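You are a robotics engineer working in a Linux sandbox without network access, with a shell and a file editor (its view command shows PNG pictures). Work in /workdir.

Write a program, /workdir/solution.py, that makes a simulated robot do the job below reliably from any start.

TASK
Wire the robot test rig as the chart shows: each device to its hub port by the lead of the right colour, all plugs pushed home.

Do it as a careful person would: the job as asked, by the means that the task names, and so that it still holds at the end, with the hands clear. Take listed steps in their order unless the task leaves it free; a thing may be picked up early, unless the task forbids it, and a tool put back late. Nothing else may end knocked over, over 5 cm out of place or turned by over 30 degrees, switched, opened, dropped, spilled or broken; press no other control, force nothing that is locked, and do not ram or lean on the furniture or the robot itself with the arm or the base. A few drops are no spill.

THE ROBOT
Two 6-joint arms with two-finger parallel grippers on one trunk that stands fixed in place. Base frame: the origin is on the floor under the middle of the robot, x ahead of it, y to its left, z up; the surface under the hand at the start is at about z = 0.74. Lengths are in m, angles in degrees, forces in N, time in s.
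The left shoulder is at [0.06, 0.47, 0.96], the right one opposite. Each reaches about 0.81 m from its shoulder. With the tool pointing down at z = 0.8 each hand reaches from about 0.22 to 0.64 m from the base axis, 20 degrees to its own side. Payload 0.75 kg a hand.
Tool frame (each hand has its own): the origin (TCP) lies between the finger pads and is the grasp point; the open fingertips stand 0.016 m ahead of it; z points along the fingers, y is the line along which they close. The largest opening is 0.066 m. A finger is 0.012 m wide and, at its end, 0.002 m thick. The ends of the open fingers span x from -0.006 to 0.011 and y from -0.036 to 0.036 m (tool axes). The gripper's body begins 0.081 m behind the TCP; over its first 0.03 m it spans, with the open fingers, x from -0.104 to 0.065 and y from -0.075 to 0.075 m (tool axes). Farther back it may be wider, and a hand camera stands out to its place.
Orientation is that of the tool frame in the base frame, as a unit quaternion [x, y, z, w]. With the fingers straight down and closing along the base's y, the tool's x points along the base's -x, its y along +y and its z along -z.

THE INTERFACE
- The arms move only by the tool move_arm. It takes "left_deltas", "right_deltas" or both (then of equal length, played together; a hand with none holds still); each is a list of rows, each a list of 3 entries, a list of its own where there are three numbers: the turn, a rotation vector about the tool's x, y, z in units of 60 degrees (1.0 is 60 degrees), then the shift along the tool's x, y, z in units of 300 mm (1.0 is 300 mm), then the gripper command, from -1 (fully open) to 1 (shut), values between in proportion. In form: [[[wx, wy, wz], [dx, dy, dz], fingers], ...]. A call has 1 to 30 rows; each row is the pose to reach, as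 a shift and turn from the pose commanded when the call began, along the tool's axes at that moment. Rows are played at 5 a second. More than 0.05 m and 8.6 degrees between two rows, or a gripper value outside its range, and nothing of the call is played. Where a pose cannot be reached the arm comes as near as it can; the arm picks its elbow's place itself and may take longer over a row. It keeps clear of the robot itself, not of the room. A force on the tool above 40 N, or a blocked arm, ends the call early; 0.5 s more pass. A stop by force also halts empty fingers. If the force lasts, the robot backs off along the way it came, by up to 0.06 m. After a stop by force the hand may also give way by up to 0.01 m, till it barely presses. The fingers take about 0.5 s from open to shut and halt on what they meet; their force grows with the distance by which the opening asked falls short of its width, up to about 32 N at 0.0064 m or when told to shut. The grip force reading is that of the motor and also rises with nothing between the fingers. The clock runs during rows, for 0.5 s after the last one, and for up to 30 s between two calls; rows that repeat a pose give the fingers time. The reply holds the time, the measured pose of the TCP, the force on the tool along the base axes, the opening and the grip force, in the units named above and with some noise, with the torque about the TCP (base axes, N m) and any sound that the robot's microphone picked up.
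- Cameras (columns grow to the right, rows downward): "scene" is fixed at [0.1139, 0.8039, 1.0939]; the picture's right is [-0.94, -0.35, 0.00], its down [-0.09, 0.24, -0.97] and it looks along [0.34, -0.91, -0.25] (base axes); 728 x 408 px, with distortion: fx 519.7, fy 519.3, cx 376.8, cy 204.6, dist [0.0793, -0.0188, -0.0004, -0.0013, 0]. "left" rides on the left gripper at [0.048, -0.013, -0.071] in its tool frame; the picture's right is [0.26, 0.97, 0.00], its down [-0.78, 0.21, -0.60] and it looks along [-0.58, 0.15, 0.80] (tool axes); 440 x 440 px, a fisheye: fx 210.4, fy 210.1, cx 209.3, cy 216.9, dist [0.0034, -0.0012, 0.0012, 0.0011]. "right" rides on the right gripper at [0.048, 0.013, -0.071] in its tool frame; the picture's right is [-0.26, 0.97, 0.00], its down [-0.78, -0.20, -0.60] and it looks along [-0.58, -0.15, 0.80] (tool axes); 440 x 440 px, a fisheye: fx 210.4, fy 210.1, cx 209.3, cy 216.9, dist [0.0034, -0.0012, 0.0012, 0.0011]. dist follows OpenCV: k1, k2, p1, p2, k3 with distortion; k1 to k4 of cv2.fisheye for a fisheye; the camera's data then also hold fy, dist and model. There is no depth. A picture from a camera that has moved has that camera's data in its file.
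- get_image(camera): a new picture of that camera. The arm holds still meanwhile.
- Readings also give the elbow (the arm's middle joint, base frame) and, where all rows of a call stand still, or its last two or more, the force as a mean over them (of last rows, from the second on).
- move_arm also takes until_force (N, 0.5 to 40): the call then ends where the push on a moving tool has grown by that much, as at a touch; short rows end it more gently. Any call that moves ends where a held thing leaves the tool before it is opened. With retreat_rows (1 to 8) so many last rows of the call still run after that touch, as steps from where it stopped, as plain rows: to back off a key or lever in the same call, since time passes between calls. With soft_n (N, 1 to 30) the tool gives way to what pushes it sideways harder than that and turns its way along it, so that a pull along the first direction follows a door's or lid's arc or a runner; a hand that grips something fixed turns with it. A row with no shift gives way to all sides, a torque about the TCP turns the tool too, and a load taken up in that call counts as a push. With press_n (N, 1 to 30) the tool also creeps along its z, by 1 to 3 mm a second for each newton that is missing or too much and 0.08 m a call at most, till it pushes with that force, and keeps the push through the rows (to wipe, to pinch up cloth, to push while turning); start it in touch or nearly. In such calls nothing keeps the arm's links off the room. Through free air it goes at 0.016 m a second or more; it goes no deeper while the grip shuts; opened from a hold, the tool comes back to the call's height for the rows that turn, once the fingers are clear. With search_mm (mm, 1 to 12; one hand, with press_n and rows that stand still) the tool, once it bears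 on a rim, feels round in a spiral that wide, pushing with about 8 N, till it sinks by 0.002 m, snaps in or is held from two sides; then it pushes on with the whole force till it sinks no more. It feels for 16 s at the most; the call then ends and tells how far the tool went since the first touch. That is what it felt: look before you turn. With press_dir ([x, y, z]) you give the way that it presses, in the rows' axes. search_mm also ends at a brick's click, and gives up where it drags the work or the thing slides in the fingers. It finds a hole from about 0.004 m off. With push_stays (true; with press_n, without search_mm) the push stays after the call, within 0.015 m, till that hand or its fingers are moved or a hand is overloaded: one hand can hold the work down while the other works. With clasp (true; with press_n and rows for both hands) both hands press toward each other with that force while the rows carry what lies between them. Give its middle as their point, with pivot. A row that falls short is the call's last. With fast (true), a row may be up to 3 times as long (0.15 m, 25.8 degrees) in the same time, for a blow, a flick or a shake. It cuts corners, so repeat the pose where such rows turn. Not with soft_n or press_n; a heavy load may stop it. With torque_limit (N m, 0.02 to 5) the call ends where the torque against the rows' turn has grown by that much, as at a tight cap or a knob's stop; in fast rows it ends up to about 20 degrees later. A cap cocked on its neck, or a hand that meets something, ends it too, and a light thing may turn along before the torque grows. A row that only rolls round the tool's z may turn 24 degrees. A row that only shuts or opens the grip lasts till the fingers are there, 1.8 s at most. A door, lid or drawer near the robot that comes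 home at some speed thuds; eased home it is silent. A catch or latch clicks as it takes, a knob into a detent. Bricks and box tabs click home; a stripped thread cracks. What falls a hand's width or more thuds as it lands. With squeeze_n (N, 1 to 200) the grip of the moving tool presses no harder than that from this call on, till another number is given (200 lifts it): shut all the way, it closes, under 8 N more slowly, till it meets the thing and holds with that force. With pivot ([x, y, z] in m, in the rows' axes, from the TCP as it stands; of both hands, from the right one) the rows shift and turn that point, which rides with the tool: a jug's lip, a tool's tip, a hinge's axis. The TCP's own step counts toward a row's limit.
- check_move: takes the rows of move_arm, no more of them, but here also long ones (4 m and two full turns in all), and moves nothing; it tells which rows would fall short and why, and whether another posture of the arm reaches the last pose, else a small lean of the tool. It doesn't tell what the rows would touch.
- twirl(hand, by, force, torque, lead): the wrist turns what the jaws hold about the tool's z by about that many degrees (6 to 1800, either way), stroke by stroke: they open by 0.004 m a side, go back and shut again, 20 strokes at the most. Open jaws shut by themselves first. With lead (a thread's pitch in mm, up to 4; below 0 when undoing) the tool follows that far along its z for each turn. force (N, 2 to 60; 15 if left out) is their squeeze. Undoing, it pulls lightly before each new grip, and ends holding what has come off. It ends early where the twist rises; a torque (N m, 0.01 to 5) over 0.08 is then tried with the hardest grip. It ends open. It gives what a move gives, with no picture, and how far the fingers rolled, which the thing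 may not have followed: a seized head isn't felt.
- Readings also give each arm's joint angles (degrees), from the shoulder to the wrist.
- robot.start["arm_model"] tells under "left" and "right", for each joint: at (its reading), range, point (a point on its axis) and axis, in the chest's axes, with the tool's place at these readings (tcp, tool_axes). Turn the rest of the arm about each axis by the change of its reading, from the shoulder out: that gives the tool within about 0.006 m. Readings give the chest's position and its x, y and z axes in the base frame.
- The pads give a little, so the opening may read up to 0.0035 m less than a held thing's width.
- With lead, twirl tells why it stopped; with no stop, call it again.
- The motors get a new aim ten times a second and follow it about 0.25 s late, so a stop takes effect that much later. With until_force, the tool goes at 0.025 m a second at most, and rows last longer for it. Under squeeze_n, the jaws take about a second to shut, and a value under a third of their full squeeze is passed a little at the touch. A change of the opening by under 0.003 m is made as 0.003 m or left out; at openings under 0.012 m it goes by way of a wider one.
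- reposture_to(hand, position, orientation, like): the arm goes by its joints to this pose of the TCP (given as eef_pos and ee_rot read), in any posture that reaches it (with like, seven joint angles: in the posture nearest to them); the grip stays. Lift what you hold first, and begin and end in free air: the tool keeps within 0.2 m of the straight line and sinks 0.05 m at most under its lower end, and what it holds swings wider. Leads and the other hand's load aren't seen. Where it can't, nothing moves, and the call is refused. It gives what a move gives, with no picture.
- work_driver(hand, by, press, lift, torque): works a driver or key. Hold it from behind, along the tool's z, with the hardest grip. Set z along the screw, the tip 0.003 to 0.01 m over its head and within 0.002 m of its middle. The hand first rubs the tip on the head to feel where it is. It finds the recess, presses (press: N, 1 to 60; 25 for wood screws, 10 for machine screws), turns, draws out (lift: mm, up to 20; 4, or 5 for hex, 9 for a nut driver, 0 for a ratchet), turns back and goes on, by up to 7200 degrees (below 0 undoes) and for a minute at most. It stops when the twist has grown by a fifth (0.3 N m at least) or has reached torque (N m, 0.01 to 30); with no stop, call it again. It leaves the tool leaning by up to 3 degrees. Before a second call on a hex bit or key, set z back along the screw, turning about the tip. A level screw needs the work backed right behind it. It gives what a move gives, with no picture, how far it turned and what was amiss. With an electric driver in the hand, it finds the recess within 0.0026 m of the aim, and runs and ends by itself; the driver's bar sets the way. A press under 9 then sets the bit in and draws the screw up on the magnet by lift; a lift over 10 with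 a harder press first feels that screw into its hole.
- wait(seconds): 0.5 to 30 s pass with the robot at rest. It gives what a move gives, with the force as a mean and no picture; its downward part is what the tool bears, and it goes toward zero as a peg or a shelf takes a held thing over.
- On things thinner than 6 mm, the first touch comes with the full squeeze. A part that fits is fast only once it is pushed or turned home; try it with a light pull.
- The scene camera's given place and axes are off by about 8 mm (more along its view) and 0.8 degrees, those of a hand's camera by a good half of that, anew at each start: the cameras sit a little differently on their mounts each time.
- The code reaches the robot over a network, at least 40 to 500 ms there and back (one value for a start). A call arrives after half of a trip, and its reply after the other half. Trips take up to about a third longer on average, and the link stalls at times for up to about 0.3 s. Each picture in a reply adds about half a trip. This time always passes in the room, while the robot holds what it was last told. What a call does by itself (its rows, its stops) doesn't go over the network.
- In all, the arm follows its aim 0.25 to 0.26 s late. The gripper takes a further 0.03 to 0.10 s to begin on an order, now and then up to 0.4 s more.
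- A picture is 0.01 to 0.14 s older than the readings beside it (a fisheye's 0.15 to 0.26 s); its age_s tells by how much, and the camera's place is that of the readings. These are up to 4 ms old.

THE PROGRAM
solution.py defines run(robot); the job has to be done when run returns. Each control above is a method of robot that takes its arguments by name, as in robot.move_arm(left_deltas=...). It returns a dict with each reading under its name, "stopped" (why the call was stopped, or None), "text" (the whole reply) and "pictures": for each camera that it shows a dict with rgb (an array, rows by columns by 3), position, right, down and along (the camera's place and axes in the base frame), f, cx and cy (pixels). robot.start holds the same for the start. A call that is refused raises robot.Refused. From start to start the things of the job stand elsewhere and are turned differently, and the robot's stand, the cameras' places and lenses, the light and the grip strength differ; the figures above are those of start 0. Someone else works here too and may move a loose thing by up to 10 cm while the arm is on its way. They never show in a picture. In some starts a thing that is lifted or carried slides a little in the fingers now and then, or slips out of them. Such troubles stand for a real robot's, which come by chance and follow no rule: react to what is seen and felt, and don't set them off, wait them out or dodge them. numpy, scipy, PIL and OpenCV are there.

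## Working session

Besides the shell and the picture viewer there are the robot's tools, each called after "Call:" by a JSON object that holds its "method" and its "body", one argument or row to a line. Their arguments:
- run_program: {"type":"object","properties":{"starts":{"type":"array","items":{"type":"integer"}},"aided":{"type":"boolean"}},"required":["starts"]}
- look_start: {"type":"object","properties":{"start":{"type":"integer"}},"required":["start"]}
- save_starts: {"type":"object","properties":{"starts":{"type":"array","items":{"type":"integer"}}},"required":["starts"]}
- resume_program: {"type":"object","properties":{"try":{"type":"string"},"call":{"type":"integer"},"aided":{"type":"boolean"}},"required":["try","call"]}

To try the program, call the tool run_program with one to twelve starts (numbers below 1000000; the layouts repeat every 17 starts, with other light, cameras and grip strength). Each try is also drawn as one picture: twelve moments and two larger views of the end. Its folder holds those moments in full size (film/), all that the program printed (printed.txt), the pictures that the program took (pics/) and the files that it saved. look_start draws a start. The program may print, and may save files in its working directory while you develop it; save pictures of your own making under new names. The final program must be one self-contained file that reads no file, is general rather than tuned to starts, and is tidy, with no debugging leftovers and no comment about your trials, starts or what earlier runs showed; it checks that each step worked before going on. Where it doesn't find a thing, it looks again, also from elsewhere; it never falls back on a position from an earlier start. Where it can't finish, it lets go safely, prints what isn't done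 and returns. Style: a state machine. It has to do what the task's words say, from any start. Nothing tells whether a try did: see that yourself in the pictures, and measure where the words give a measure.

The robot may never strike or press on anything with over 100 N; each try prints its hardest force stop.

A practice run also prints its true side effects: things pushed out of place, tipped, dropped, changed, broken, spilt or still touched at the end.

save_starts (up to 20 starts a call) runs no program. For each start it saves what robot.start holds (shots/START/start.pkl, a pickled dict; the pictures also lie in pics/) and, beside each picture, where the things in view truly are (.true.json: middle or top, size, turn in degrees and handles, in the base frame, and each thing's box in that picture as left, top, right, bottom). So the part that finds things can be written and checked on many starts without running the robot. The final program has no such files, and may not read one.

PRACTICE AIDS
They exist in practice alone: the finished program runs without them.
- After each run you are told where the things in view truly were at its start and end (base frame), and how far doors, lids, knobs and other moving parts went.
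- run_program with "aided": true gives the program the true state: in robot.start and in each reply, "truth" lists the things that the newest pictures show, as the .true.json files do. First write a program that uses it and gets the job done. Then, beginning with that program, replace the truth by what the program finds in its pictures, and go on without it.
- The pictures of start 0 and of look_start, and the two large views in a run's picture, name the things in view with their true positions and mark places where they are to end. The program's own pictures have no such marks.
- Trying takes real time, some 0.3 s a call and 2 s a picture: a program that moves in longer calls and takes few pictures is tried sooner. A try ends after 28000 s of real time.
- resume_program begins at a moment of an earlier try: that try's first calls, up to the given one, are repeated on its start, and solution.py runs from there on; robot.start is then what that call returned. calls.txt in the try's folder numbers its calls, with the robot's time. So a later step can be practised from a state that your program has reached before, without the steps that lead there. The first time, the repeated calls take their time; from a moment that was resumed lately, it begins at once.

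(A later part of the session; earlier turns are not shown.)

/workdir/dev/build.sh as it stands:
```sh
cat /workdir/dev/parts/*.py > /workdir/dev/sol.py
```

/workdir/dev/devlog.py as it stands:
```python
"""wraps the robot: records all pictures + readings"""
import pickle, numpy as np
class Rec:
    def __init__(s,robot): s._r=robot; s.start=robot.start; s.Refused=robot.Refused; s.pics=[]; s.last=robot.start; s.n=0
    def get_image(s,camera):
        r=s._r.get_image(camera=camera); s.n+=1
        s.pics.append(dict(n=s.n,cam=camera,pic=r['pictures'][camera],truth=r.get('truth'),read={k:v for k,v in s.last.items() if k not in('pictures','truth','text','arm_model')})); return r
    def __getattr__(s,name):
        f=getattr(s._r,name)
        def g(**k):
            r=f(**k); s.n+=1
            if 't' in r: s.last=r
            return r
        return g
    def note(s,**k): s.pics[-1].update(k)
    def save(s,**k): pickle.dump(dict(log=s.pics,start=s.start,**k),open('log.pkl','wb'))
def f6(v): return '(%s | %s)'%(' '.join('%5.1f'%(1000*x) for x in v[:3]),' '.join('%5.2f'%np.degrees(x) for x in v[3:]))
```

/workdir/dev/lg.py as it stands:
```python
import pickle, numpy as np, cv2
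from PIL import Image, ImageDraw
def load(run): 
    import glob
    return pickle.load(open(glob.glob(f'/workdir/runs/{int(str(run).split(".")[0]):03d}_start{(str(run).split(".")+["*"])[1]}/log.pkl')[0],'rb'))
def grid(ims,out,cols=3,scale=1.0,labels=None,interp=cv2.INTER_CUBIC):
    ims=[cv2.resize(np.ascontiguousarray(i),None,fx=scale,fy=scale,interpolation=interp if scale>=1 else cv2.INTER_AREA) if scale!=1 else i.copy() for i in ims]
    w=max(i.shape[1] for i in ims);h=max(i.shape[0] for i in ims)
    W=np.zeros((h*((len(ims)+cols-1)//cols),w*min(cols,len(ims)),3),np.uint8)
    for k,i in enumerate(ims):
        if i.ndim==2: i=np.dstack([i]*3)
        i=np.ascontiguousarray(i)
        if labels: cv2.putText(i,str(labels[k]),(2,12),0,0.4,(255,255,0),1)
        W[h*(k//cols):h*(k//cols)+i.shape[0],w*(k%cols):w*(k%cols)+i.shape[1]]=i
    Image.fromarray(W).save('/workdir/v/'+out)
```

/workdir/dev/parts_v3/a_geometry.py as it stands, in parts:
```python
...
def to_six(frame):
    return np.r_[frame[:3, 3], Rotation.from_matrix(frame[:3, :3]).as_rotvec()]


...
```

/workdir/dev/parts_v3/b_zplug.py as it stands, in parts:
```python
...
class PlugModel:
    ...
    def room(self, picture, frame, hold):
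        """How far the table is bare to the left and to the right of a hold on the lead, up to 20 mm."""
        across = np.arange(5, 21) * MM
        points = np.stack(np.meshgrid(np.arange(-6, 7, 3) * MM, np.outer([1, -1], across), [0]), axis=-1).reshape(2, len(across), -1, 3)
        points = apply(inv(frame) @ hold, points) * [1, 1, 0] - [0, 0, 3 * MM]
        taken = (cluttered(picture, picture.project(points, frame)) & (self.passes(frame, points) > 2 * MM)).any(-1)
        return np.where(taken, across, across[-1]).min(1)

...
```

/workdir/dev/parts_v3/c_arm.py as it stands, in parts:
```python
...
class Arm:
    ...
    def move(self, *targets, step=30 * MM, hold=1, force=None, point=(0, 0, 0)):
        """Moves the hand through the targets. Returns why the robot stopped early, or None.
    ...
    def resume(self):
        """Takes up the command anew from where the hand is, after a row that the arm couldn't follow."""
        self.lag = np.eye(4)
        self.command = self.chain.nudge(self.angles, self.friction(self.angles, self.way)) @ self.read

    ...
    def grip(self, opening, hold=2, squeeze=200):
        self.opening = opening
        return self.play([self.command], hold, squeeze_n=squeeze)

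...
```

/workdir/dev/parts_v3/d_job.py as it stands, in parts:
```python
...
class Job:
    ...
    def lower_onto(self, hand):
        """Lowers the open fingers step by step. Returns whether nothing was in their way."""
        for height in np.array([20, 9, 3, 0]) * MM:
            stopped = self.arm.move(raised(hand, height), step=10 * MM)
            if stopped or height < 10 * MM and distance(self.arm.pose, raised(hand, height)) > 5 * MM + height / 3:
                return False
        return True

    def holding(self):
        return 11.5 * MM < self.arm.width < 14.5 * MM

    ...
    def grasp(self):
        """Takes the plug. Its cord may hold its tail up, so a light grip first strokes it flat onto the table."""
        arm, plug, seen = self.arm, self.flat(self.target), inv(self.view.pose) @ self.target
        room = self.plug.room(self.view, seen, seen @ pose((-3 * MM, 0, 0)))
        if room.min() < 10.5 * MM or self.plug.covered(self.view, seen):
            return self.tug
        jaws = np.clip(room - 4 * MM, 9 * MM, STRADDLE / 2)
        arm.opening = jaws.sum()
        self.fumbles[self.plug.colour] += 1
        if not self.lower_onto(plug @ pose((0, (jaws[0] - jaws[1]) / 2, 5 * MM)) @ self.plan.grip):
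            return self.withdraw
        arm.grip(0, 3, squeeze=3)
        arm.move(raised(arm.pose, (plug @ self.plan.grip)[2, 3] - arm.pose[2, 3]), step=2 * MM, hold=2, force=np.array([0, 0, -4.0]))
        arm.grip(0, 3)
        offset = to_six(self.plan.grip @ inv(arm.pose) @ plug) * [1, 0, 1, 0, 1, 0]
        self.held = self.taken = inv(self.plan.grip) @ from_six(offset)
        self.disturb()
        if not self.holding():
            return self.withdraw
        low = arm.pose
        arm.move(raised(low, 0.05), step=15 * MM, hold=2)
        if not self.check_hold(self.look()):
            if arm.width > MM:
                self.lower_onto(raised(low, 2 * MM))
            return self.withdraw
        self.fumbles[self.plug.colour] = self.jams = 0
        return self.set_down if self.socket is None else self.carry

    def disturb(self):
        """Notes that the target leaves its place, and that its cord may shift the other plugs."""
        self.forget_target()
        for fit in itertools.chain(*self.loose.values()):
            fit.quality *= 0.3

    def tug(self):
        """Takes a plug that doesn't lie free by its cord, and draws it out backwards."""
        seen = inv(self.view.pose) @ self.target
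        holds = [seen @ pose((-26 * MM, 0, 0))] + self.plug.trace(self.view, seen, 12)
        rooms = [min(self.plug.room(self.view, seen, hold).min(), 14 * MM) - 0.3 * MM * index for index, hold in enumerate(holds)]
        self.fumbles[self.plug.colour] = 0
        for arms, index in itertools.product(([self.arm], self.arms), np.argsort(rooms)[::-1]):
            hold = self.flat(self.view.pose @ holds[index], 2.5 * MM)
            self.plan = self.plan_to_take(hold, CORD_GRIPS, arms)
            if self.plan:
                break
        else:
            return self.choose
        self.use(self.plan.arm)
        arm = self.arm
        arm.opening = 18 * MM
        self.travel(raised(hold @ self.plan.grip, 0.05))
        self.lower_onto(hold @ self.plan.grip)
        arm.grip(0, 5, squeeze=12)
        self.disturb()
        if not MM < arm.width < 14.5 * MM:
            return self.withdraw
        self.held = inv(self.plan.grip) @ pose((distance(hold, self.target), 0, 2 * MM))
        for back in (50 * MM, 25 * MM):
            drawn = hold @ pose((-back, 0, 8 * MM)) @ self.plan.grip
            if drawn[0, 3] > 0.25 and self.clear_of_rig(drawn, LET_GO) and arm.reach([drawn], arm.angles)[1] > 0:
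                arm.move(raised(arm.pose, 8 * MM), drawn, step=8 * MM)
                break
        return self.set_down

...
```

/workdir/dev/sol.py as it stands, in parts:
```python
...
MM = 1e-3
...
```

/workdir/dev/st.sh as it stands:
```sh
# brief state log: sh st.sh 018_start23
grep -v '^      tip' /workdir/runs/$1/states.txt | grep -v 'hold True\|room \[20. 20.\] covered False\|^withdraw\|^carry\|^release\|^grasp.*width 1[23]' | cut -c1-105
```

```bash
cd /workdir/dev; cat > t_home.py <<'E'
import sys; from lg import *
for s in sys.argv[2:]:
    L=load(sys.argv[1]+'.'+s)['log']
    out={}
    for p in L:
        if p.get('tag')!='inspect': continue
        for t in p['truth'] or []:
            if t['name'].endswith('plug'):
                out[(t['name'],round(t['centre'][1],2))]=t
    print(s,' '.join('%s %.1f,%.1f y%.0f t%.0f |'%(k[0][:3],t['centre'][0]*1000,t['centre'][2]*1000,t.get('turn',t.get('yaw',0)),t['tilt']) for k,t in sorted(out.items(),key=lambda kv:-kv[0][1])))
print(t)
E
python t_home.py 26 40 41 47 48 50; sed -n 128,136p ../runs/026_start40/states.txt | cut -c1-220;  sed -n 36,44p ../runs/026_start50/states.txt | cut -c1-220
```

```text
40 red 524.0,778.0 y-86 t90 | yel 525.0,778.0 y-90 t90 | whi 527.0,778.0 y-90 t90 | red 525.0,778.0 y-90 t90 | yel 524.0,778.0 y-93 t90 | whi 527.0,778.0 y-90 t90 | ora 527.0,778.0 y-89 t90 | blu 524.0,778.0 y-87 t90 | ora 527.0,778.0 y-90 t90 | blu 525.0,778.0 y-89 t89 |
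41 red 525.0,778.0 y-90 t90 | yel 524.0,777.0 y-90 t93 | whi 527.0,778.0 y-90 t90 | red 525.0,778.0 y-91 t90 | yel 524.0,778.0 y-93 t90 | whi 527.0,778.0 y-92 t91 | ora 527.0,778.0 y-90 t90 | blu 525.0,778.0 y-90 t90 | ora 527.0,778.0 y-90 t90 | blu 525.0,778.0 y-90 t89 |
47 red 525.0,778.0 y-90 t90 | yel 525.0,778.0 y-90 t89 | whi 527.0,778.0 y-90 t90 | red 525.0,778.0 y-90 t90 | yel 525.0,778.0 y-90 t91 | whi 527.0,778.0 y-91 t90 | ora 527.0,778.0 y-90 t90 | blu 524.0,778.0 y-86 t91 | ora 527.0,778.0 y-90 t90 | blu 525.0,778.0 y-89 t90 |
48 red 524.0,778.0 y-87 t90 | yel 525.0,778.0 y-90 t90 | whi 527.0,778.0 y-90 t90 | red 524.0,778.0 y-93 t90 | yel 524.0,778.0 y-93 t90 | whi 527.0,778.0 y-91 t90 | ora 527.0,778.0 y-89 t90 | blu 525.0,778.0 y-90 t90 | ora 527.0,778.0 y-90 t90 | blu 525.0,778.0 y-90 t89 |
50 red 525.0,778.0 y-90 t90 | yel 525.0,778.0 y-90 t90 | whi 527.0,778.0 y-90 t90 | red 525.0,778.0 y-92 t90 | yel 525.0,778.0 y-90 t90 | whi 527.0,778.0 y-90 t91 | ora 527.0,778.0 y-89 t90 | blu 525.0,778.0 y-90 t90 | ora 527.0,778.0 y-90 t90 | blu 524.0,777.0 y-91 t92 |
{'name': 'black lead', 'centre': [0.442, -0.216, 0.761], 'corners': [[0.503, -0.335, 0.778], [0.503, -0.1, 0.778], [0.449, -0.125, 0.767], [0.465, -0.32, 0.769]], 'top_z': 0.778}
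push [c304-308 p64-63] 
release [c308-313 p64-64] 
choose [c313-313 p65-64] blue -> 4 lane -inf at [ 416.7 -247.2] -62
approach [c313-315 p65-65] right pitch 15 roll 0 cost 1 at [ 415.9 -247. ] -61 sock 4
      room [20. 11.] covered False
    ! 322 stopped in row 2 (right hand): the force on the tool passed its limit  None [-0.1  2.1  3.1]
    hold False (  4.9   0.0  -5.0 |  0.00 -0.39  0.00) -> (  4.9   0.0  -5.0 |  0.00 -0.39  0.00) 0.0 []
grasp [c315-324 p66-66] width 0.0
withdraw [c324-328 p67-67] 
withdraw [c128-132 p35-35] 
choose [c132-132 p36-35] red -> None lane 285 at [335.  135.1] 30
approach [c132-134 p36-36] left pitch 15 roll 0 cost 1 at [335.2 135.7] 30 sock None
      room [20. 10.] covered False
grasp [c134-134 p37-36] width 35.7
    ! 140 stopped in row 1 (left hand): the force on the tool passed its limit a None [-0.5  1.8  2.3]
      off [ 9.3  2.1 -5.6] [ 62.  36. 100.  -8.  47. 100.]
tug [c134-141 p37-36] width 3.0
      off [-8.4 -6.5 -1.4] [ 46.  20. 128.  -8.  33.  89.]
```

```bash
cd /workdir/dev; cat t_mv.py; python t_mv.py 26.40 315 324; python t_mv.py 26.50 133 142; cat show.py
```

```text
from replay import *
import sys
L=load(sys.argv[1]); a,b=map(int,sys.argv[2:4]); np.set_printoptions(precision=1,suppress=True,linewidth=200)
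for m in L['moves']:
    if a<=m['call']<=b: print(m['call'],m['state'],m['n'],m['pose'][:3,3]*1000,'err',f6(np.r_[m['pose'][:3,3]-m['target'][:3,3],to_six(m['pose']@inv(m['target']))[3:]]) if 'target' in m else '',m['force'],m['way'].astype(int),'lag',f6(to_six(m['lag']))[:20],round(m['width']*1000,1))
316 grasp 4 [ 417.5 -241.6  783.1] err (  0.8   1.5   0.9 | -0.01  0.34 -0.07) [-3.  -3.1  1.3] [-1  1 -1 -1 -1  1] lag ( -0.7   1.7   0.2 | 23.2
317 grasp 2 [ 417.5 -243.4  772.5] err (  0.9  -0.3   1.3 |  0.10 -0.47 -0.12) [ 0.6 -0.1  3.8] [-1  1  1 -1 -1  1] lag ( -1.2   0.3   1.4 | 23.2
318 grasp 1 [ 416.2 -244.4  763.7] err ( -0.4  -1.3  -1.5 | -0.45  0.22 -0.13) [-2.3 -3.4  2.7] [-1  1 -1 -1 -1  1] lag ( -0.2  -0.3   2.5 | 23.2
319 grasp 1 [ 417.3 -242.1  762.2] err (  0.7   1.0   0.0 |  0.30 -0.04  0.10) [-2.  -1.9  1.6] [-1  1 -1 -1 -1  1] lag (  0.2   0.7   0.8 | 23.2
320 grasp 1 [ 419.7 -240.6  761.8] err  [-0.7  0.1  1.6] [-1  1 -1 -1 -1  1] lag ( -0.3  -0.4   0.9 | 16.3
321 grasp 3 [ 420.  -240.7  757.9] err (  0.4  -0.1   0.7 | -0.10  0.06 -0.01) [-2.4 -1.7  5. ] [-1  1 -1 -1 -1  1] lag ( -0.3  -0.4   0.9 | 16.3
322 grasp 1 [ 422.6 -234.2  762.6] err  [-0.1  2.1  3.1] [-1  1 -1 -1 -1  1] lag ( -0.3  -0.4   0.9 | 12.5
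323 grasp 4 [ 421.  -240.1  804.9] err ( -1.6  -5.9  -7.7 | -1.18  0.54  0.04) [ 0.   0.2 -3.5] [-1 -1 -1  1  1 -1] lag ( -0.3  -0.4   0.9 | 0.0
133 approach 12 [331.4 137.9 809.7] err ( -1.1   4.3   2.7 |  1.00 -0.02  0.02) [-0.9  1.1  1.7] [ 1  1  1 -1 -1  1] lag ( -3.1   1.1  -3.2 | 35.7
135 tug 4 [288.8 105.2 805.8] err (  3.0  -2.0   1.6 | -0.29 -0.32 -0.06) [ 0.9 -1.4  1.9] [ 1  1  1 -1 -1  1] lag ( -1.0  -3.1  -1.1 | 17.8
136 tug 4 [286.4 107.4 773.8] err (  0.5   0.3  -0.3 |  0.01 -0.09 -0.00) [1.1 0.  1.8] [ 1  1  1 -1 -1  1] lag (  0.6   0.1   0.5 | 17.8
137 tug 2 [285.8 107.6 763.6] err ( -0.1   0.4   0.4 |  0.01 -0.07 -0.00) [ 1.  -1.4  2.3] [ 1  1  1 -1 -1  1] lag (  1.2   0.1   0.1 | 17.8
138 tug 1 [285.3 108.5 759.9] err ( -0.6   1.3   2.7 |  0.31  0.13  0.02) [-1.3  4.8  9.6] [ 1  1  1 -1 -1  1] lag (  1.4  -0.3   0.4 | 17.9
139 tug 1 [285.8 107.9 759.1] err ( -0.1   0.7   4.9 |  0.23 -0.00 -0.13) [-4.9  9.3 20.2] [ 1  1  1 -1 -1  1] lag (  1.9  -1.8   3.1 | 18.9
140 tug 1 [285.6 107.9 756.7] err  [-0.5  1.8  2.3] [ 1  1  1 -1 -1  1] lag (  2.7  -2.7   7.9 | 4.0
141 tug 6 [273.6  96.6 756.6] err (  9.3   2.1  -5.6 | -0.17 -0.38  0.34) [ 2.3 11.1  8.8] [ 1  1 -1 -1  1  1] lag (  2.7  -2.7   7.9 | 3.0
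142 set_down 14 [286.7 251.8 769.3] err ( -8.4  -6.5  -1.4 | -0.89  0.52 -0.34) [ 0.7 -2.   2.9] [-1  1  1 -1 -1  1] lag ( 10.0   0.7   1.4 | 3.0
import sys
from replay import *
def show(run,sel=None,tags=None,half=70,z=3,cols=4,out='a.png',full=False):
    L=load(run); ims=[];lab=[]
    for i,l in enumerate(L['log']):
        if sel is not None and i not in sel: continue
        if tags and l.get('tag') not in tags: continue
        p=Picture(l['pic'])
        if full: im=p.rgb.clip(0,255).astype(np.uint8)
        elif 'plug' in l: im=crop(p,PlugModel(l['colour']),l['plug'],None,half,z)
        else:
            c=p.project(np.array([0,0,.012]),l['hand']); M=np.array([[z,0,-(c[0]-half)*z],[0,z,-(c[1]-half)*z]])
            im=cv2.warpAffine(p.rgb.clip(0,255).astype(np.uint8),M,(2*half*z,2*half*z),flags=cv2.INTER_CUBIC)
        ims.append(im); lab.append('%d %s'%(i,l.get('tag','')))
    grid(ims,out,cols=cols,labels=lab)
if __name__=='__main__': exec('show(%s)'%sys.argv[1])
```

```bash
cd /workdir/dev; cat > t_lg.py <<'E'
from replay import *
import glob,sys
np.set_printoptions(precision=1,suppress=True,linewidth=200)
rows=[]
for d in sorted(glob.glob('/workdir/runs/0*')):
    n=int(d.split('/')[-1][:3])
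    if n<int(sys.argv[1]): continue
    try: L=pickle.load(open(d+'/log.pkl','rb'))
    except Exception: continue
    M=L['moves']
    for i,m in enumerate(M):
        if m['state']=='grasp' and 'target' not in m and 'target' in M[i-1] and 'target' in M[i+1] and M[i+1]['state']=='grasp' and i+2<len(M) and 'target' not in M[i+2] and M[i+2]['state']=='grasp':
            nxt=next(x['state'] for x in M[i:] if x['state']!='grasp')
            rows.append((m['width']*1000,M[i+1]['width']*1000,M[i+2]['width']*1000,M[i+3]['width']*1000,nxt,d[-11:],m['call'],M[i+2]['force']))
w=np.array([r[0] for r in rows]); print(len(w),np.percentile(w,[0,1,5,50,90,95,99,100]))
for r in rows:
    if r[0]>14.6 or r[0]<13 or r[4]=='withdraw': print('%.1f %.1f %.1f %.1f'%r[:4],*r[4:])
print(np.percentile([np.linalg.norm(r[7]) for r in rows],[50,90,99,100]))
E
python t_lg.py 20; python show.py "'26.40',[65,66,67],half=90,z=3,cols=3"
```

```text
484 [13.5 13.5 13.6 13.7 13.8 13.9 13.9 19. ]
17.1 17.1 12.9 12.9 set_down 021_start29 279 [-2.4  3.9  7.8]
19.0 13.4 12.9 12.9 carry 021_start29 631 [ 0.9 -0.9 10.3]
16.3 16.3 12.5 0.0 withdraw 026_start40 320 [-0.1  2.1  3.1]
[ 8.4 11.  13.5 14.4]
```

View /workdir/v/a.png

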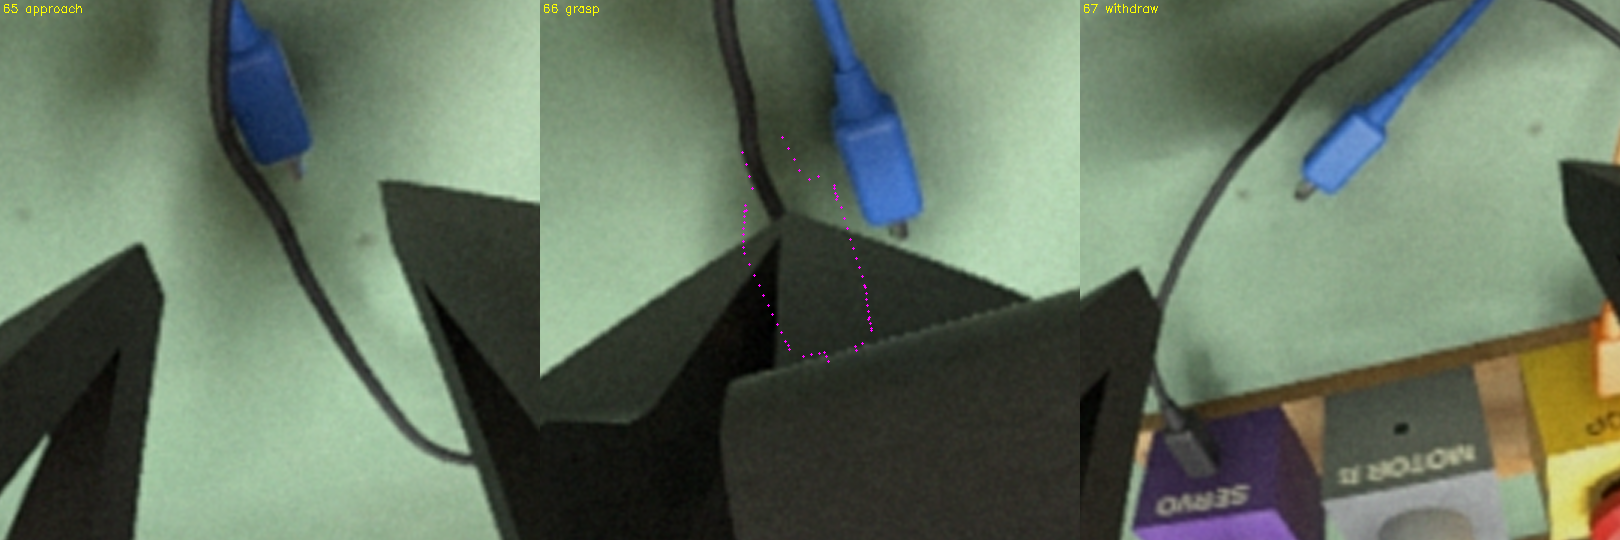

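```bash
cd /workdir/runs; cat 02[0-6]_*/states.txt | grep -A3 '^      room' | grep -v '^--' | awk '/room/{r=$0} /^grasp/{print r, $NF}' | grep -v '20. 20.\] covered False 1[23]' | sort | uniq -c | sort -k1nr | head -60
```

```text
      5       room [20. 10.] covered False 35.8
      4       room [10. 20.] covered False 35.8
      4       room [10. 20.] covered False 36.0
      3       room [10. 20.] covered False 35.7
      3       room [10. 20.] covered False 36.1
      3       room [20. 10.] covered False 35.6
      3       room [20. 10.] covered False 35.7
      3       room [20. 10.] covered False 36.0
      3       room [20. 10.] covered False 36.1
      2       room [10. 20.] covered False 35.6
      2       room [13. 20.] covered False 12.8
      2       room [13. 20.] covered False 13.0
      2       room [20. 10.] covered False 35.9
      2       room [20. 20.] covered True 36.0
      2       room [20. 20.] covered True 36.1
      1       room [11. 20.] covered False 12.8
      1       room [11. 20.] covered True 36.1
      1       room [12. 20.] covered False 12.8
      1       room [12. 20.] covered False 12.9
      1       room [14. 20.] covered False 12.8
      1       room [16. 20.] covered False 13.0
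      1       room [18. 20.] covered False 12.8
      1       room [18. 20.] covered False 12.9
      1       room [18. 20.] covered False 13.0
      1       room [20. 11.] covered False 0.0
      1       room [20. 13.] covered False 12.8
      1       room [20. 13.] covered False 13.0
      1       room [20. 17.] covered False 13.0
      1       room [20. 19.] covered False 12.8
      1       room [20. 20.] covered False 25.8
      1       room [20. 20.] covered False 26.3
      1       room [20. 20.] covered False 27.9
      1       room [20. 20.] covered True 35.5
      1       room [20. 20.] covered True 35.9
```

```bash
cd /workdir/dev; sh st.sh 026_start48 | head -90; grep -B8 -A4 straighten ../runs/026_start47/states.txt | cut -c1-140 | head -60
```

```text
survey [c0-44 p0-19] [534.9 -49.6 738.7]{'red': ['[431.1 100.1] -22', '[453.9 158.1] -22'], 'yellow': ['[
choose [c44-44 p20-19] 
search [c44-61 p20-27] yellow
choose [c61-61 p28-27] 
search [c61-90 p28-41] yellow
choose [c90-90 p42-41] blue -> None lane 445 at [ 503.1 -401.2] 30
approach [c90-92 p42-42] right pitch 15 roll 0 cost 1 at [ 502.4 -400.8] 29 sock None
set_down [c101-103 p44-43] at [ 438.6 -500.3] -16
choose [c107-107 p45-44] blue -> None lane 390 at [ 471.4 -346.3] 21
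approach [c107-109 p45-45] right pitch 15 roll 0 cost 1 at [ 471.3 -347. ] 23 sock None
set_down [c118-120 p47-46] at [ 445.4 -446.4] -16
choose [c124-124 p48-47] black -> None lane 285 at [ 406.8 -264.8] -11
approach [c124-126 p48-48] right pitch 15 roll 0 cost 1 at [ 409.  -264.7] -11 sock None
set_down [c135-137 p50-49] at [ 410.7 -338.2] -34
choose [c141-141 p51-50] black -> None lane 230 at [ 420.5 -203. ] -11
approach [c141-143 p51-51] right pitch 15 roll 0 cost 1 at [ 420.5 -203. ] -11 sock None
tug [c143-150 p52-51] width 2.9
set_down [c150-152 p52-51] at [ 379.2 -285.5] -35
choose [c156-156 p53-52] yellow -> None lane 390 at [459.  273.3] -36
approach [c156-159 p53-53] left pitch 15 roll 0 cost 1 at [457.9 273.2] -36 sock None
set_down [c168-170 p55-54] at [383.7 358.9] -10
choose [c174-174 p56-55] red -> None lane 285 at [453.1 160. ] -19
approach [c174-176 p56-56] left pitch 15 roll 0 cost 1 at [453.7 159.4] -21 sock None
set_down [c185-187 p58-57] at [446.  242.7] 11
choose [c191-191 p59-58] red -> None lane 230 at [431.8 101.5] -20
approach [c191-193 p59-59] left pitch 15 roll 0 cost 1 at [431.7 101.5] -21 sock None
set_down [c202-204 p61-60] at [427.3 189.5] 12
choose [c208-208 p62-61] white -> 2 lane -inf at [439.9  12. ] 19
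approach [c208-210 p62-62] left pitch 15 roll 0 cost 19 at [440.4  13.4] 20 sock 2
grasp [c210-214 p63-62] width 27.9
choose [c218-218 p64-63] 
search [c218-221 p64-64] orange
choose [c221-221 p65-64] white -> 2 lane -inf at [440.4  13.4] 20
approach [c221-224 p65-65] left pitch 15 roll 0 cost 19 at [439.9  13. ] 20 sock 2
enter [c235-239 p68-67] [ 3.6  0.1 -0.6]
    ! 242 None snap [-27.    5.9   2.1]
push [c239-243 p68-67] 
choose [c248-248 p69-68] white -> 8 lane -inf at [466.5 -37. ] -40
approach [c248-250 p69-69] left pitch 30 roll -25 cost 44 at [466.1 -37.1] -40 sock 8
enter [c261-265 p72-71] [3.7 0.3 0.9]
    ! 267 None snap [-17.9   6.    1.4]
push [c265-268 p72-71] 
choose [c273-273 p73-72] red -> 6 lane -inf at [427.7 189.4] 11
approach [c273-275 p73-73] left pitch 20 roll -5 cost 11 at [429.  188.8] 12 sock 6
enter [c286-290 p76-75] [2.9 0.1 0.1]
    ! 292 None snap [-14.7   2.1  -1.8]
push [c290-293 p76-75] 
choose [c298-298 p77-76] red -> 0 lane -inf at [445.6 236.1] 48
approach [c298-300 p77-77] left pitch 15 roll 0 cost 1 at [446.  235.4] 49 sock 0
enter [c311-315 p80-79] [2.7 0.4 0.3]
    ! 317 None snap [-13.1   1.9  -2.4]
push [c315-318 p80-79] 
choose [c323-323 p81-80] yellow -> 7 lane -inf at [392.2 349.7] -41
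approach [c323-325 p81-81] left pitch 15 roll -15 cost 33 at [392.8 349.3] -41 sock 7
enter [c336-341 p84-83] [4.2 0.4 0.1]
    ! 343 None snap [-19.5   4.   -0.7]
push [c341-344 p84-83] 
choose [c349-349 p85-84] yellow -> 1 lane -inf at [449.7 357.1] -51
approach [c349-351 p85-85] left pitch 15 roll 0 cost 1 at [449.7 357.1] -51 sock 1
choose [c351-351 p86-85] orange -> 9 lane -inf at [ 444.7 -126.4] 32
approach [c351-354 p86-86] right pitch 20 roll 0 cost 6 at [ 443.8 -126.5] 31 sock 9
enter [c365-369 p89-88] [ 3.5  0.7 -0.3]
    ! 371 None snap [-13.8  -1.9  -1.2]
push [c369-372 p89-88] 
choose [c377-377 p90-89] black -> None lane 285 at [ 380.  -286.1] -34
approach [c377-379 p90-90] right pitch 15 roll 0 cost 1 at [ 380.  -286.1] -34 sock None
choose [c379-379 p91-90] black -> None lane 230 at [ 420.1 -207.7] -31
approach [c379-381 p91-91] right pitch 15 roll 0 cost 1 at [ 420.7 -208.5] -31 sock None
      room [10. 20.] covered False
grasp [c381-381 p92-91] width 36.1
tug [c381-388 p92-91] width 3.3
set_down [c388-390 p92-91] at [ 393.1 -284.8] -35
choose [c394-394 p93-92] orange -> 3 lane -inf at [ 450.7 -280.9] -50
approach [c394-396 p93-93] right pitch 15 roll 0 cost 1 at [ 450.5 -280.6] -50 sock 3
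enter [c407-411 p96-95] [ 3.9  0.5 -0.2]
    ! 413 None snap [-16.5  -3.1  -0.8]
push [c411-414 p96-95] 
choose [c419-419 p97-96] black -> 11 lane -inf at [ 364.2 -298. ] -63
approach [c419-421 p97-97] right pitch 15 roll 0 cost 1 at [ 364.9 -299.1] -64 sock 11
enter [c432-437 p100-99] [ 4.6 -0.  -0.9]
    ! 439 None snap [-18.8  -3.6   0.6]
push [c437-440 p100-99] 
choose [c445-445 p101-100] black -> 5 lane -inf at [ 396.2 -295. ] -75
approach [c445-447 p101-101] right pitch 15 roll 0 cost 1 at [ 396.1 -295.5] -76 sock 5
enter [c458-462 p104-103] [ 2.8 -0.5 -0.5]
    ! 464 None snap [-13.    0.6  -2.5]
push [c462-465 p104-103] 
choose [c470-470 p105-104] blue -> 10 lane -inf at [ 445.9 -447.2] -19
approach [c470-472 p105-105] right pitch 15 roll 0 cost 1 at [ 445.5 -446.4] -20 sock 10
enter [c483-488 p108-107] [3.7 1.  0.3]
enter [c197-202 p48-47] [ 3.6 -0.2 -1.5]
      tip [ 6.  -0.2 -1.3] [-15.   -3.    0.6] 13.0
      tip [ 6.9 -0.1 -1.7] [-19.8  -3.5   3.1] 13.0
      tip [ 7.9  0.1 -2. ] [-27.8  -7.4   4.3] 13.0
      tip [ 8.2  0.  -2. ] [-28.   -3.8   4.3] 13.0
      tip [-24.7  -2.5  -4.7] [ 4.1  6.  -3.4] 13.0
push [c202-207 p48-47] 
    hold True (  0.2   0.0   2.0 |  0.00  7.07  0.00) -> (  0.1   0.3   1.7 |  0.01  7.21 -0.06) 13.0 [(101,)]
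straighten [c207-209 p48-48] 
enter [c209-214 p49-48] [ 4.2  0.1 -3.5]
      tip [ 4.8  0.3 -3.7] [-20.2  -8.7   5.7] 13.0
      tip [ 5.3  0.2 -3.7] [-22.   -6.2   5. ] 13.0
      tip [ 6.   0.5 -3.6] [-27.6  -6.1   6. ] 13.0
      tip [ 6.2  0.7 -3.9] [-31.9  -9.    7.4] 13.0
      tip [-24.9  -1.4  -6.5] [ 4.3  4.8 -2.7] 13.0
push [c214-219 p49-48] 
    hold False (  1.3   0.0   3.4 |  0.00 14.07  0.00) -> (  1.3   0.0   3.4 |  0.00 14.07  0.00) 13.0 [(108,)]
straighten [c219-221 p49-49] 
set_down [c221-223 p50-49] at [454.4 -77.2] -16
withdraw [c223-227 p50-50] 
choose [c227-227 p51-50] orange -> 9 lane -inf at [456.6  80. ] 35
approach [c227-230 p51-51] left pitch 20 roll 0 cost 17 at [457.   80.6] 35 sock 9
```

```bash
cd /workdir/dev; grep -B16 -m1 straighten ../runs/026_start47/states.txt | cut -c1-150 | head -9; echo; grep -B17 -A22 -m1 straighten ../runs/026_start49/states.txt | cut -c1-150; cat ../runs/02[0-6]_*/states.txt | grep -A1 '^grasp' | grep 'hold True' | grep -o '\[(.*' | sort | uniq -c
```

```text
withdraw [c180-184 p44-44] 
choose [c184-184 p45-44] orange -> 3 lane -inf at [483.8  27. ] 27
approach [c184-186 p45-45] right pitch 35 roll 0 cost 24 at [484.4  26.5] 28 sock 3
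      room [20. 20.] covered False
    hold True ( -0.8   0.0   0.5 |  0.00  0.07  0.00) -> ( -0.4  -0.1   0.4 | -0.06  0.19  0.18) 13.0 [(90,)]
grasp [c186-195 p46-46] width 13.0
    hold True ( -0.4  -0.1   0.4 | -0.06  0.19  0.18) -> ( -0.9   0.1   0.6 | -0.06 -0.41 -0.17) 13.0 [(94,)]
carry [c195-197 p47-47] 
enter [c197-202 p48-47] [ 3.6 -0.2 -1.5]

push [c337-340 p70-69] 
release [c340-345 p70-70] 
choose [c345-345 p71-70] white -> 8 lane -inf at [471.9 176.1] 1
approach [c345-348 p71-71] left pitch 15 roll 0 cost 1 at [472.9 175.9] 2 sock 8
      room [20. 20.] covered False
    hold True (  0.3   0.0  -1.2 |  0.00  0.07  0.00) -> (  1.2   0.1  -1.3 |  0.06  0.16 -0.27) 12.8 [(90,)]
grasp [c348-357 p72-72] width 12.8
    hold True (  1.2   0.1  -1.3 |  0.06  0.16 -0.27) -> (  0.9  -0.0  -1.1 |  0.04  0.32 -0.22) 12.8 [(91,)]
carry [c357-359 p73-73] 
enter [c359-364 p74-73] [ 4.2  0.1 -0.9]
      tip [ 7.4  0.  -0.9] [-14.4   2.6  -0.2] 12.8
      tip [ 9.   0.1 -1.1] [-22.3   6.5   2.7] 12.8
      tip [10.1  0.4 -1.1] [-29.5   8.2   4.2] 12.8
      tip [10.9  0.2 -1.2] [-26.7   3.    6.9] 12.8
      tip [-25.8   1.1  -3.3] [ 4.6 -4.5 -2.9] 12.8
push [c364-369 p74-73] 
    hold True (  1.2   0.0   0.3 |  0.00  7.07  0.00) -> (  0.3  -0.1   0.3 | -0.03  7.17 -0.00) 12.8 [(100,)]
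straighten [c369-371 p74-74] 
enter [c371-376 p75-74] [ 3.1  0.2 -2.6]
      tip [ 3.7 -0.  -2.7] [-20.6   6.4   3.1] 12.8
      tip [ 4.4 -0.  -2.7] [-23.7   6.    3.5] 12.8
      tip [ 5.1  0.3 -2.6] [-28.2   7.2   4.5] 12.8
      tip [ 5.2  0.3 -2.6] [-34.2   6.4   4.8] 12.8
      tip [-24.5   2.3  -4.8] [ 6.1 -5.1 -1.9] 12.8
push [c376-381 p75-74] 
    hold False (  2.4   0.0   1.8 |  0.00 14.07  0.00) -> (  2.4   0.0   1.8 |  0.00 14.07  0.00) 12.8 [(105,)]
straighten [c381-383 p75-75] 
set_down [c383-385 p76-75] at [451.6 120.3] -20
withdraw [c385-389 p76-76] 
choose [c389-389 p77-76] white -> 2 lane -inf at [473.5 235.9] 14
approach [c389-391 p77-77] left pitch 15 roll 0 cost 1 at [472.9 236. ] 15 sock 2
      room [20. 20.] covered False
    hold True (  0.6   0.0  -2.2 |  0.00 -0.42  0.00) -> (  0.8   0.1  -2.0 |  0.05 -0.71  0.21) 12.8 [(90,)]
grasp [c391-400 p78-78] width 12.8
    hold True (  0.8   0.1  -2.0 |  0.05 -0.71  0.21) -> (  2.1   0.1  -2.5 |  0.05 -0.07 -0.28) 12.8 [(90,)]
carry [c400-402 p79-79] 
enter [c402-406 p80-79] [ 3.4  0.2 -0.2]
      tip [ 5.7  0.3 -0.2] [-10.6   0.6  -1. ] 12.8
      tip [10.2  0.2 -0.3] [-16.4   1.9  -1.4] 12.8
    ! 409 None snap [-18.3  -0.9  -1.4]
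      1 [(76,)]
      4 [(80,)]
      1 [(81,)]
      2 [(82,)]
      1 [(83,)]
      1 [(86,)]
     15 [(89,)]
    142 [(90,)]
     50 [(91,)]
      6 [(92,)]
      2 [(93,)]
      3 [(94,)]
      1 [(95,)]
      2 [(97,)]
```

```bash
cd /workdir/dev; head -1 ../runs/026_start48/states.txt; python t_mv.py 26.48 208 215; python show.py "'26.48',[21,22,23,53,62,85,86,90],full=True,cols=4"
```

```text
survey [c0-44 p0-19] [534.9 -49.6 738.7]{'red': ['[431.1 100.1] -22', '[453.9 158.1] -22'], 'yellow': ['[456.6 269.8] -41'], 'white': ['[438.   10.3] 19', '[457.5 -47.7] 20'], 'orange': ['[ 489.  -169.6] 22', '[ 465. -112.] 21'], 'blue': ['[ 470.4 -348. ] 30', '[ 503.1 -401.2] 30'], 'black': ['[ 406.8 -264.8] -11', '[ 422.3 -202.4] -11']}
209 approach 8 [435.4  15.6 806.3] err ( -1.7   4.6  -1.0 |  0.87  0.17 -0.24) [-4.3  6.6  0.8] [ 1  1  1 -1 -1  1] lag ( -3.1   0.7  -3.7 | 35.9
211 grasp 3 [440.5   8.6 786.5] err (  2.9  -3.8   4.2 | -0.50 -0.30  0.28) [-1.9  2.3  1. ] [-1  1 -1 -1 -1  1] lag ( -3.7  -4.1  -4.7 | 27.9
212 grasp 2 [437.4  12.8 770.3] err ( -0.2   0.4  -1.0 | -0.00  0.11  0.41) [ 1.7 -2.9  1.2] [-1  1  1 -1 -1  1] lag ( -1.1   0.5  -1.0 | 27.9
213 grasp 1 [438.9  13.2 766. ] err (  1.3   0.8   0.7 |  0.10 -0.33  0.05) [ 1.5 -1.3  1.9] [-1  1  1 -1 -1  1] lag ( -1.4   0.0  -2.0 | 27.9
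214 grasp 1 [435.2  13.6 758.1] err ( -2.4   1.2  -4.3 |  0.48  0.44 -0.13) [-5.5  8.5  0.8] [ 1  1  1  1 -1  1] lag (  0.2  -0.3  -1.7 | 27.9
215 withdraw 1 [435.2  13.3 758.2] err  [-5.2  7.7  1.4] [ 1  1  1  1 -1  1] lag ( -2.6  -2.3  -5.4 | 27.9
```

View /workdir/v/a.png

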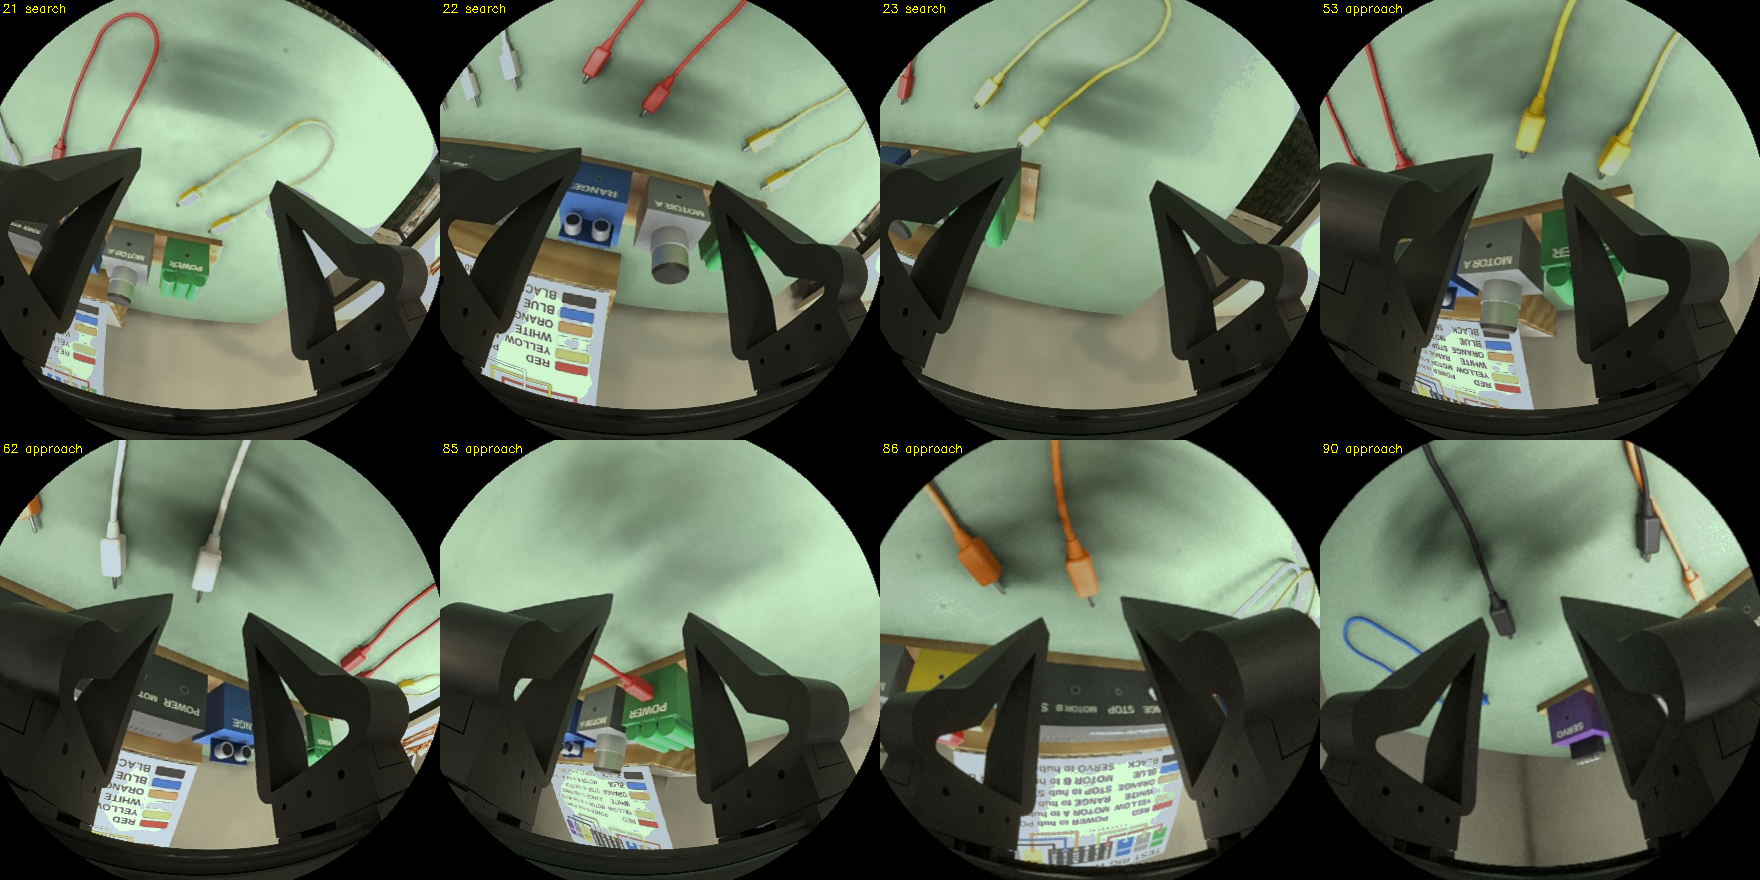

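Call:
{"method": "save_starts", "body": {
  "starts": [100,101,102,103,104,105,106,107,108,109,110,111,112,113,114,115,116,117,118,119]
}}

```text
shots/100: start.pkl, pics/000_scene.true.json, pics/000_right.true.json, pics/000_left.true.json
shots/101: start.pkl, pics/000_scene.true.json, pics/000_right.true.json, pics/000_left.true.json
shots/102: start.pkl, pics/000_scene.true.json, pics/000_right.true.json, pics/000_left.true.json
shots/103: start.pkl, pics/000_scene.true.json, pics/000_right.true.json, pics/000_left.true.json
shots/104: start.pkl, pics/000_scene.true.json, pics/000_right.true.json, pics/000_left.true.json
shots/105: start.pkl, pics/000_scene.true.json, pics/000_right.true.json, pics/000_left.true.json
shots/106: start.pkl, pics/000_scene.true.json, pics/000_right.true.json, pics/000_left.true.json
shots/107: start.pkl, pics/000_scene.true.json, pics/000_right.true.json, pics/000_left.true.json
shots/108: start.pkl, pics/000_scene.true.json, pics/000_right.true.json, pics/000_left.true.json
shots/109: start.pkl, pics/000_scene.true.json, pics/000_right.true.json, pics/000_left.true.json
shots/110: start.pkl, pics/000_scene.true.json, pics/000_right.true.json, pics/000_left.true.json
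shots/111: start.pkl, pics/000_scene.true.json, pics/000_right.true.json, pics/000_left.true.json
shots/112: start.pkl, pics/000_scene.true.json, pics/000_right.true.json, pics/000_left.true.json
shots/113: start.pkl, pics/000_scene.true.json, pics/000_right.true.json, pics/000_left.true.json
shots/114: start.pkl, pics/000_scene.true.json, pics/000_right.true.json, pics/000_left.true.json
shots/115: start.pkl, pics/000_scene.true.json, pics/000_right.true.json, pics/000_left.true.json
shots/116: start.pkl, pics/000_scene.true.json, pics/000_right.true.json, pics/000_left.true.json
shots/117: start.pkl, pics/000_scene.true.json, pics/000_right.true.json, pics/000_left.true.json
shots/118: start.pkl, pics/000_scene.true.json, pics/000_right.true.json, pics/000_left.true.json
shots/119: start.pkl, pics/000_scene.true.json, pics/000_right.true.json, pics/000_left.true.json
```

```bash
cd /workdir/dev; python - <<'E'
import re
p='parts/d_job.py'; s=open(p).read()
s=s.replace("if room.min() < 10.5 * MM or","if room.min() < 11.5 * MM or")
s=s.replace("""        arm.grip(0, 3)
        offset = to_six(""","""        stopped = arm.grip(0, 3)
        offset = to_six(""")
s=s.replace("""        self.disturb()
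        if not self.holding():
            return self.withdraw
        low = arm.pose""","""        self.disturb()
        if stopped or not self.holding():
            return self.withdraw
        low = arm.pose""")
s=s.replace("""        self.lower_onto(hold @ self.plan.grip)
        arm.grip(0, 5, squeeze=12)""","""        self.lower_onto(hold @ self.plan.grip)
        arm.resume()
        arm.move(arm.pose, force=np.array([0, 0, -3.0]))
        arm.grip(0, 5, squeeze=12)""")
open(p,'w').write(s)
E
sh build.sh; diff parts/d_job.py parts_v3/d_job.py
```

```text
380c380
<         if room.min() < 11.5 * MM or self.plug.covered(self.view, seen):
---
>         if room.min() < 10.5 * MM or self.plug.covered(self.view, seen):
389c389
<         stopped = arm.grip(0, 3)
---
>         arm.grip(0, 3)
393c393
<         if stopped or not self.holding():
---
>         if not self.holding():
428,429d427
<         arm.resume()
<         arm.move(arm.pose, force=np.array([0, 0, -3.0]))
```

Call:
{"method": "save_starts", "body": {
  "starts": [120,121,122,123,124,125,126,127,128,129,130,131,132,133,134,135,136,137,138,139]
}}

```text
shots/120: start.pkl, pics/000_scene.true.json, pics/000_right.true.json, pics/000_left.true.json
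shots/121: start.pkl, pics/000_scene.true.json, pics/000_right.true.json, pics/000_left.true.json
shots/122: start.pkl, pics/000_scene.true.json, pics/000_right.true.json, pics/000_left.true.json
shots/123: start.pkl, pics/000_scene.true.json, pics/000_right.true.json, pics/000_left.true.json
shots/124: start.pkl, pics/000_scene.true.json, pics/000_right.true.json, pics/000_left.true.json
shots/125: start.pkl, pics/000_scene.true.json, pics/000_right.true.json, pics/000_left.true.json
shots/126: start.pkl, pics/000_scene.true.json, pics/000_right.true.json, pics/000_left.true.json
shots/127: start.pkl, pics/000_scene.true.json, pics/000_right.true.json, pics/000_left.true.json
shots/128: start.pkl, pics/000_scene.true.json, pics/000_right.true.json, pics/000_left.true.json
shots/129: start.pkl, pics/000_scene.true.json, pics/000_right.true.json, pics/000_left.true.json
shots/130: start.pkl, pics/000_scene.true.json, pics/000_right.true.json, pics/000_left.true.json
shots/131: start.pkl, pics/000_scene.true.json, pics/000_right.true.json, pics/000_left.true.json
shots/132: start.pkl, pics/000_scene.true.json, pics/000_right.true.json, pics/000_left.true.json
shots/133: start.pkl, pics/000_scene.true.json, pics/000_right.true.json, pics/000_left.true.json
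shots/134: start.pkl, pics/000_scene.true.json, pics/000_right.true.json, pics/000_left.true.json
shots/135: start.pkl, pics/000_scene.true.json, pics/000_right.true.json, pics/000_left.true.json
shots/136: start.pkl, pics/000_scene.true.json, pics/000_right.true.json, pics/000_left.true.json
shots/137: start.pkl, pics/000_scene.true.json, pics/000_right.true.json, pics/000_left.true.json
shots/138: start.pkl, pics/000_scene.true.json, pics/000_right.true.json, pics/000_left.true.json
shots/139: start.pkl, pics/000_scene.true.json, pics/000_right.true.json, pics/000_left.true.json
```

Call:
{"method": "save_starts", "body": {
  "starts": [140,141,142,143,144,145,146,147,148,149,150,151,152,153,154,155,156,157,158,159]
}}

```text
shots/140: start.pkl, pics/000_scene.true.json, pics/000_right.true.json, pics/000_left.true.json
shots/141: start.pkl, pics/000_scene.true.json, pics/000_right.true.json, pics/000_left.true.json
shots/142: start.pkl, pics/000_scene.true.json, pics/000_right.true.json, pics/000_left.true.json
shots/143: start.pkl, pics/000_scene.true.json, pics/000_right.true.json, pics/000_left.true.json
shots/144: start.pkl, pics/000_scene.true.json, pics/000_right.true.json, pics/000_left.true.json
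shots/145: start.pkl, pics/000_scene.true.json, pics/000_right.true.json, pics/000_left.true.json
shots/146: start.pkl, pics/000_scene.true.json, pics/000_right.true.json, pics/000_left.true.json
shots/147: start.pkl, pics/000_scene.true.json, pics/000_right.true.json, pics/000_left.true.json
shots/148: start.pkl, pics/000_scene.true.json, pics/000_right.true.json, pics/000_left.true.json
shots/149: start.pkl, pics/000_scene.true.json, pics/000_right.true.json, pics/000_left.true.json
shots/150: start.pkl, pics/000_scene.true.json, pics/000_right.true.json, pics/000_left.true.json
shots/151: start.pkl, pics/000_scene.true.json, pics/000_right.true.json, pics/000_left.true.json
shots/152: start.pkl, pics/000_scene.true.json, pics/000_right.true.json, pics/000_left.true.json
shots/153: start.pkl, pics/000_scene.true.json, pics/000_right.true.json, pics/000_left.true.json
shots/154: start.pkl, pics/000_scene.true.json, pics/000_right.true.json, pics/000_left.true.json
shots/155: start.pkl, pics/000_scene.true.json, pics/000_right.true.json, pics/000_left.true.json
shots/156: start.pkl, pics/000_scene.true.json, pics/000_right.true.json, pics/000_left.true.json
shots/157: start.pkl, pics/000_scene.true.json, pics/000_right.true.json, pics/000_left.true.json
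shots/158: start.pkl, pics/000_scene.true.json, pics/000_right.true.json, pics/000_left.true.json
shots/159: start.pkl, pics/000_scene.true.json, pics/000_right.true.json, pics/000_left.true.json
```

Call:
{"method": "save_starts", "body": {
  "starts": [160,161,162,163,164,165,166,167,168,169,170,171,172,173,174,175,176,177,178,179]
}}

```text
shots/160: start.pkl, pics/000_scene.true.json, pics/000_right.true.json, pics/000_left.true.json
shots/161: start.pkl, pics/000_scene.true.json, pics/000_right.true.json, pics/000_left.true.json
shots/162: start.pkl, pics/000_scene.true.json, pics/000_right.true.json, pics/000_left.true.json
shots/163: start.pkl, pics/000_scene.true.json, pics/000_right.true.json, pics/000_left.true.json
shots/164: start.pkl, pics/000_scene.true.json, pics/000_right.true.json, pics/000_left.true.json
shots/165: start.pkl, pics/000_scene.true.json, pics/000_right.true.json, pics/000_left.true.json
shots/166: start.pkl, pics/000_scene.true.json, pics/000_right.true.json, pics/000_left.true.json
shots/167: start.pkl, pics/000_scene.true.json, pics/000_right.true.json, pics/000_left.true.json
shots/168: start.pkl, pics/000_scene.true.json, pics/000_right.true.json, pics/000_left.true.json
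shots/169: start.pkl, pics/000_scene.true.json, pics/000_right.true.json, pics/000_left.true.json
shots/170: start.pkl, pics/000_scene.true.json, pics/000_right.true.json, pics/000_left.true.json
shots/171: start.pkl, pics/000_scene.true.json, pics/000_right.true.json, pics/000_left.true.json
shots/172: start.pkl, pics/000_scene.true.json, pics/000_right.true.json, pics/000_left.true.json
shots/173: start.pkl, pics/000_scene.true.json, pics/000_right.true.json, pics/000_left.true.json
shots/174: start.pkl, pics/000_scene.true.json, pics/000_right.true.json, pics/000_left.true.json
shots/175: start.pkl, pics/000_scene.true.json, pics/000_right.true.json, pics/000_left.true.json
shots/176: start.pkl, pics/000_scene.true.json, pics/000_right.true.json, pics/000_left.true.json
shots/177: start.pkl, pics/000_scene.true.json, pics/000_right.true.json, pics/000_left.true.json
shots/178: start.pkl, pics/000_scene.true.json, pics/000_right.true.json, pics/000_left.true.json
shots/179: start.pkl, pics/000_scene.true.json, pics/000_right.true.json, pics/000_left.true.json
```

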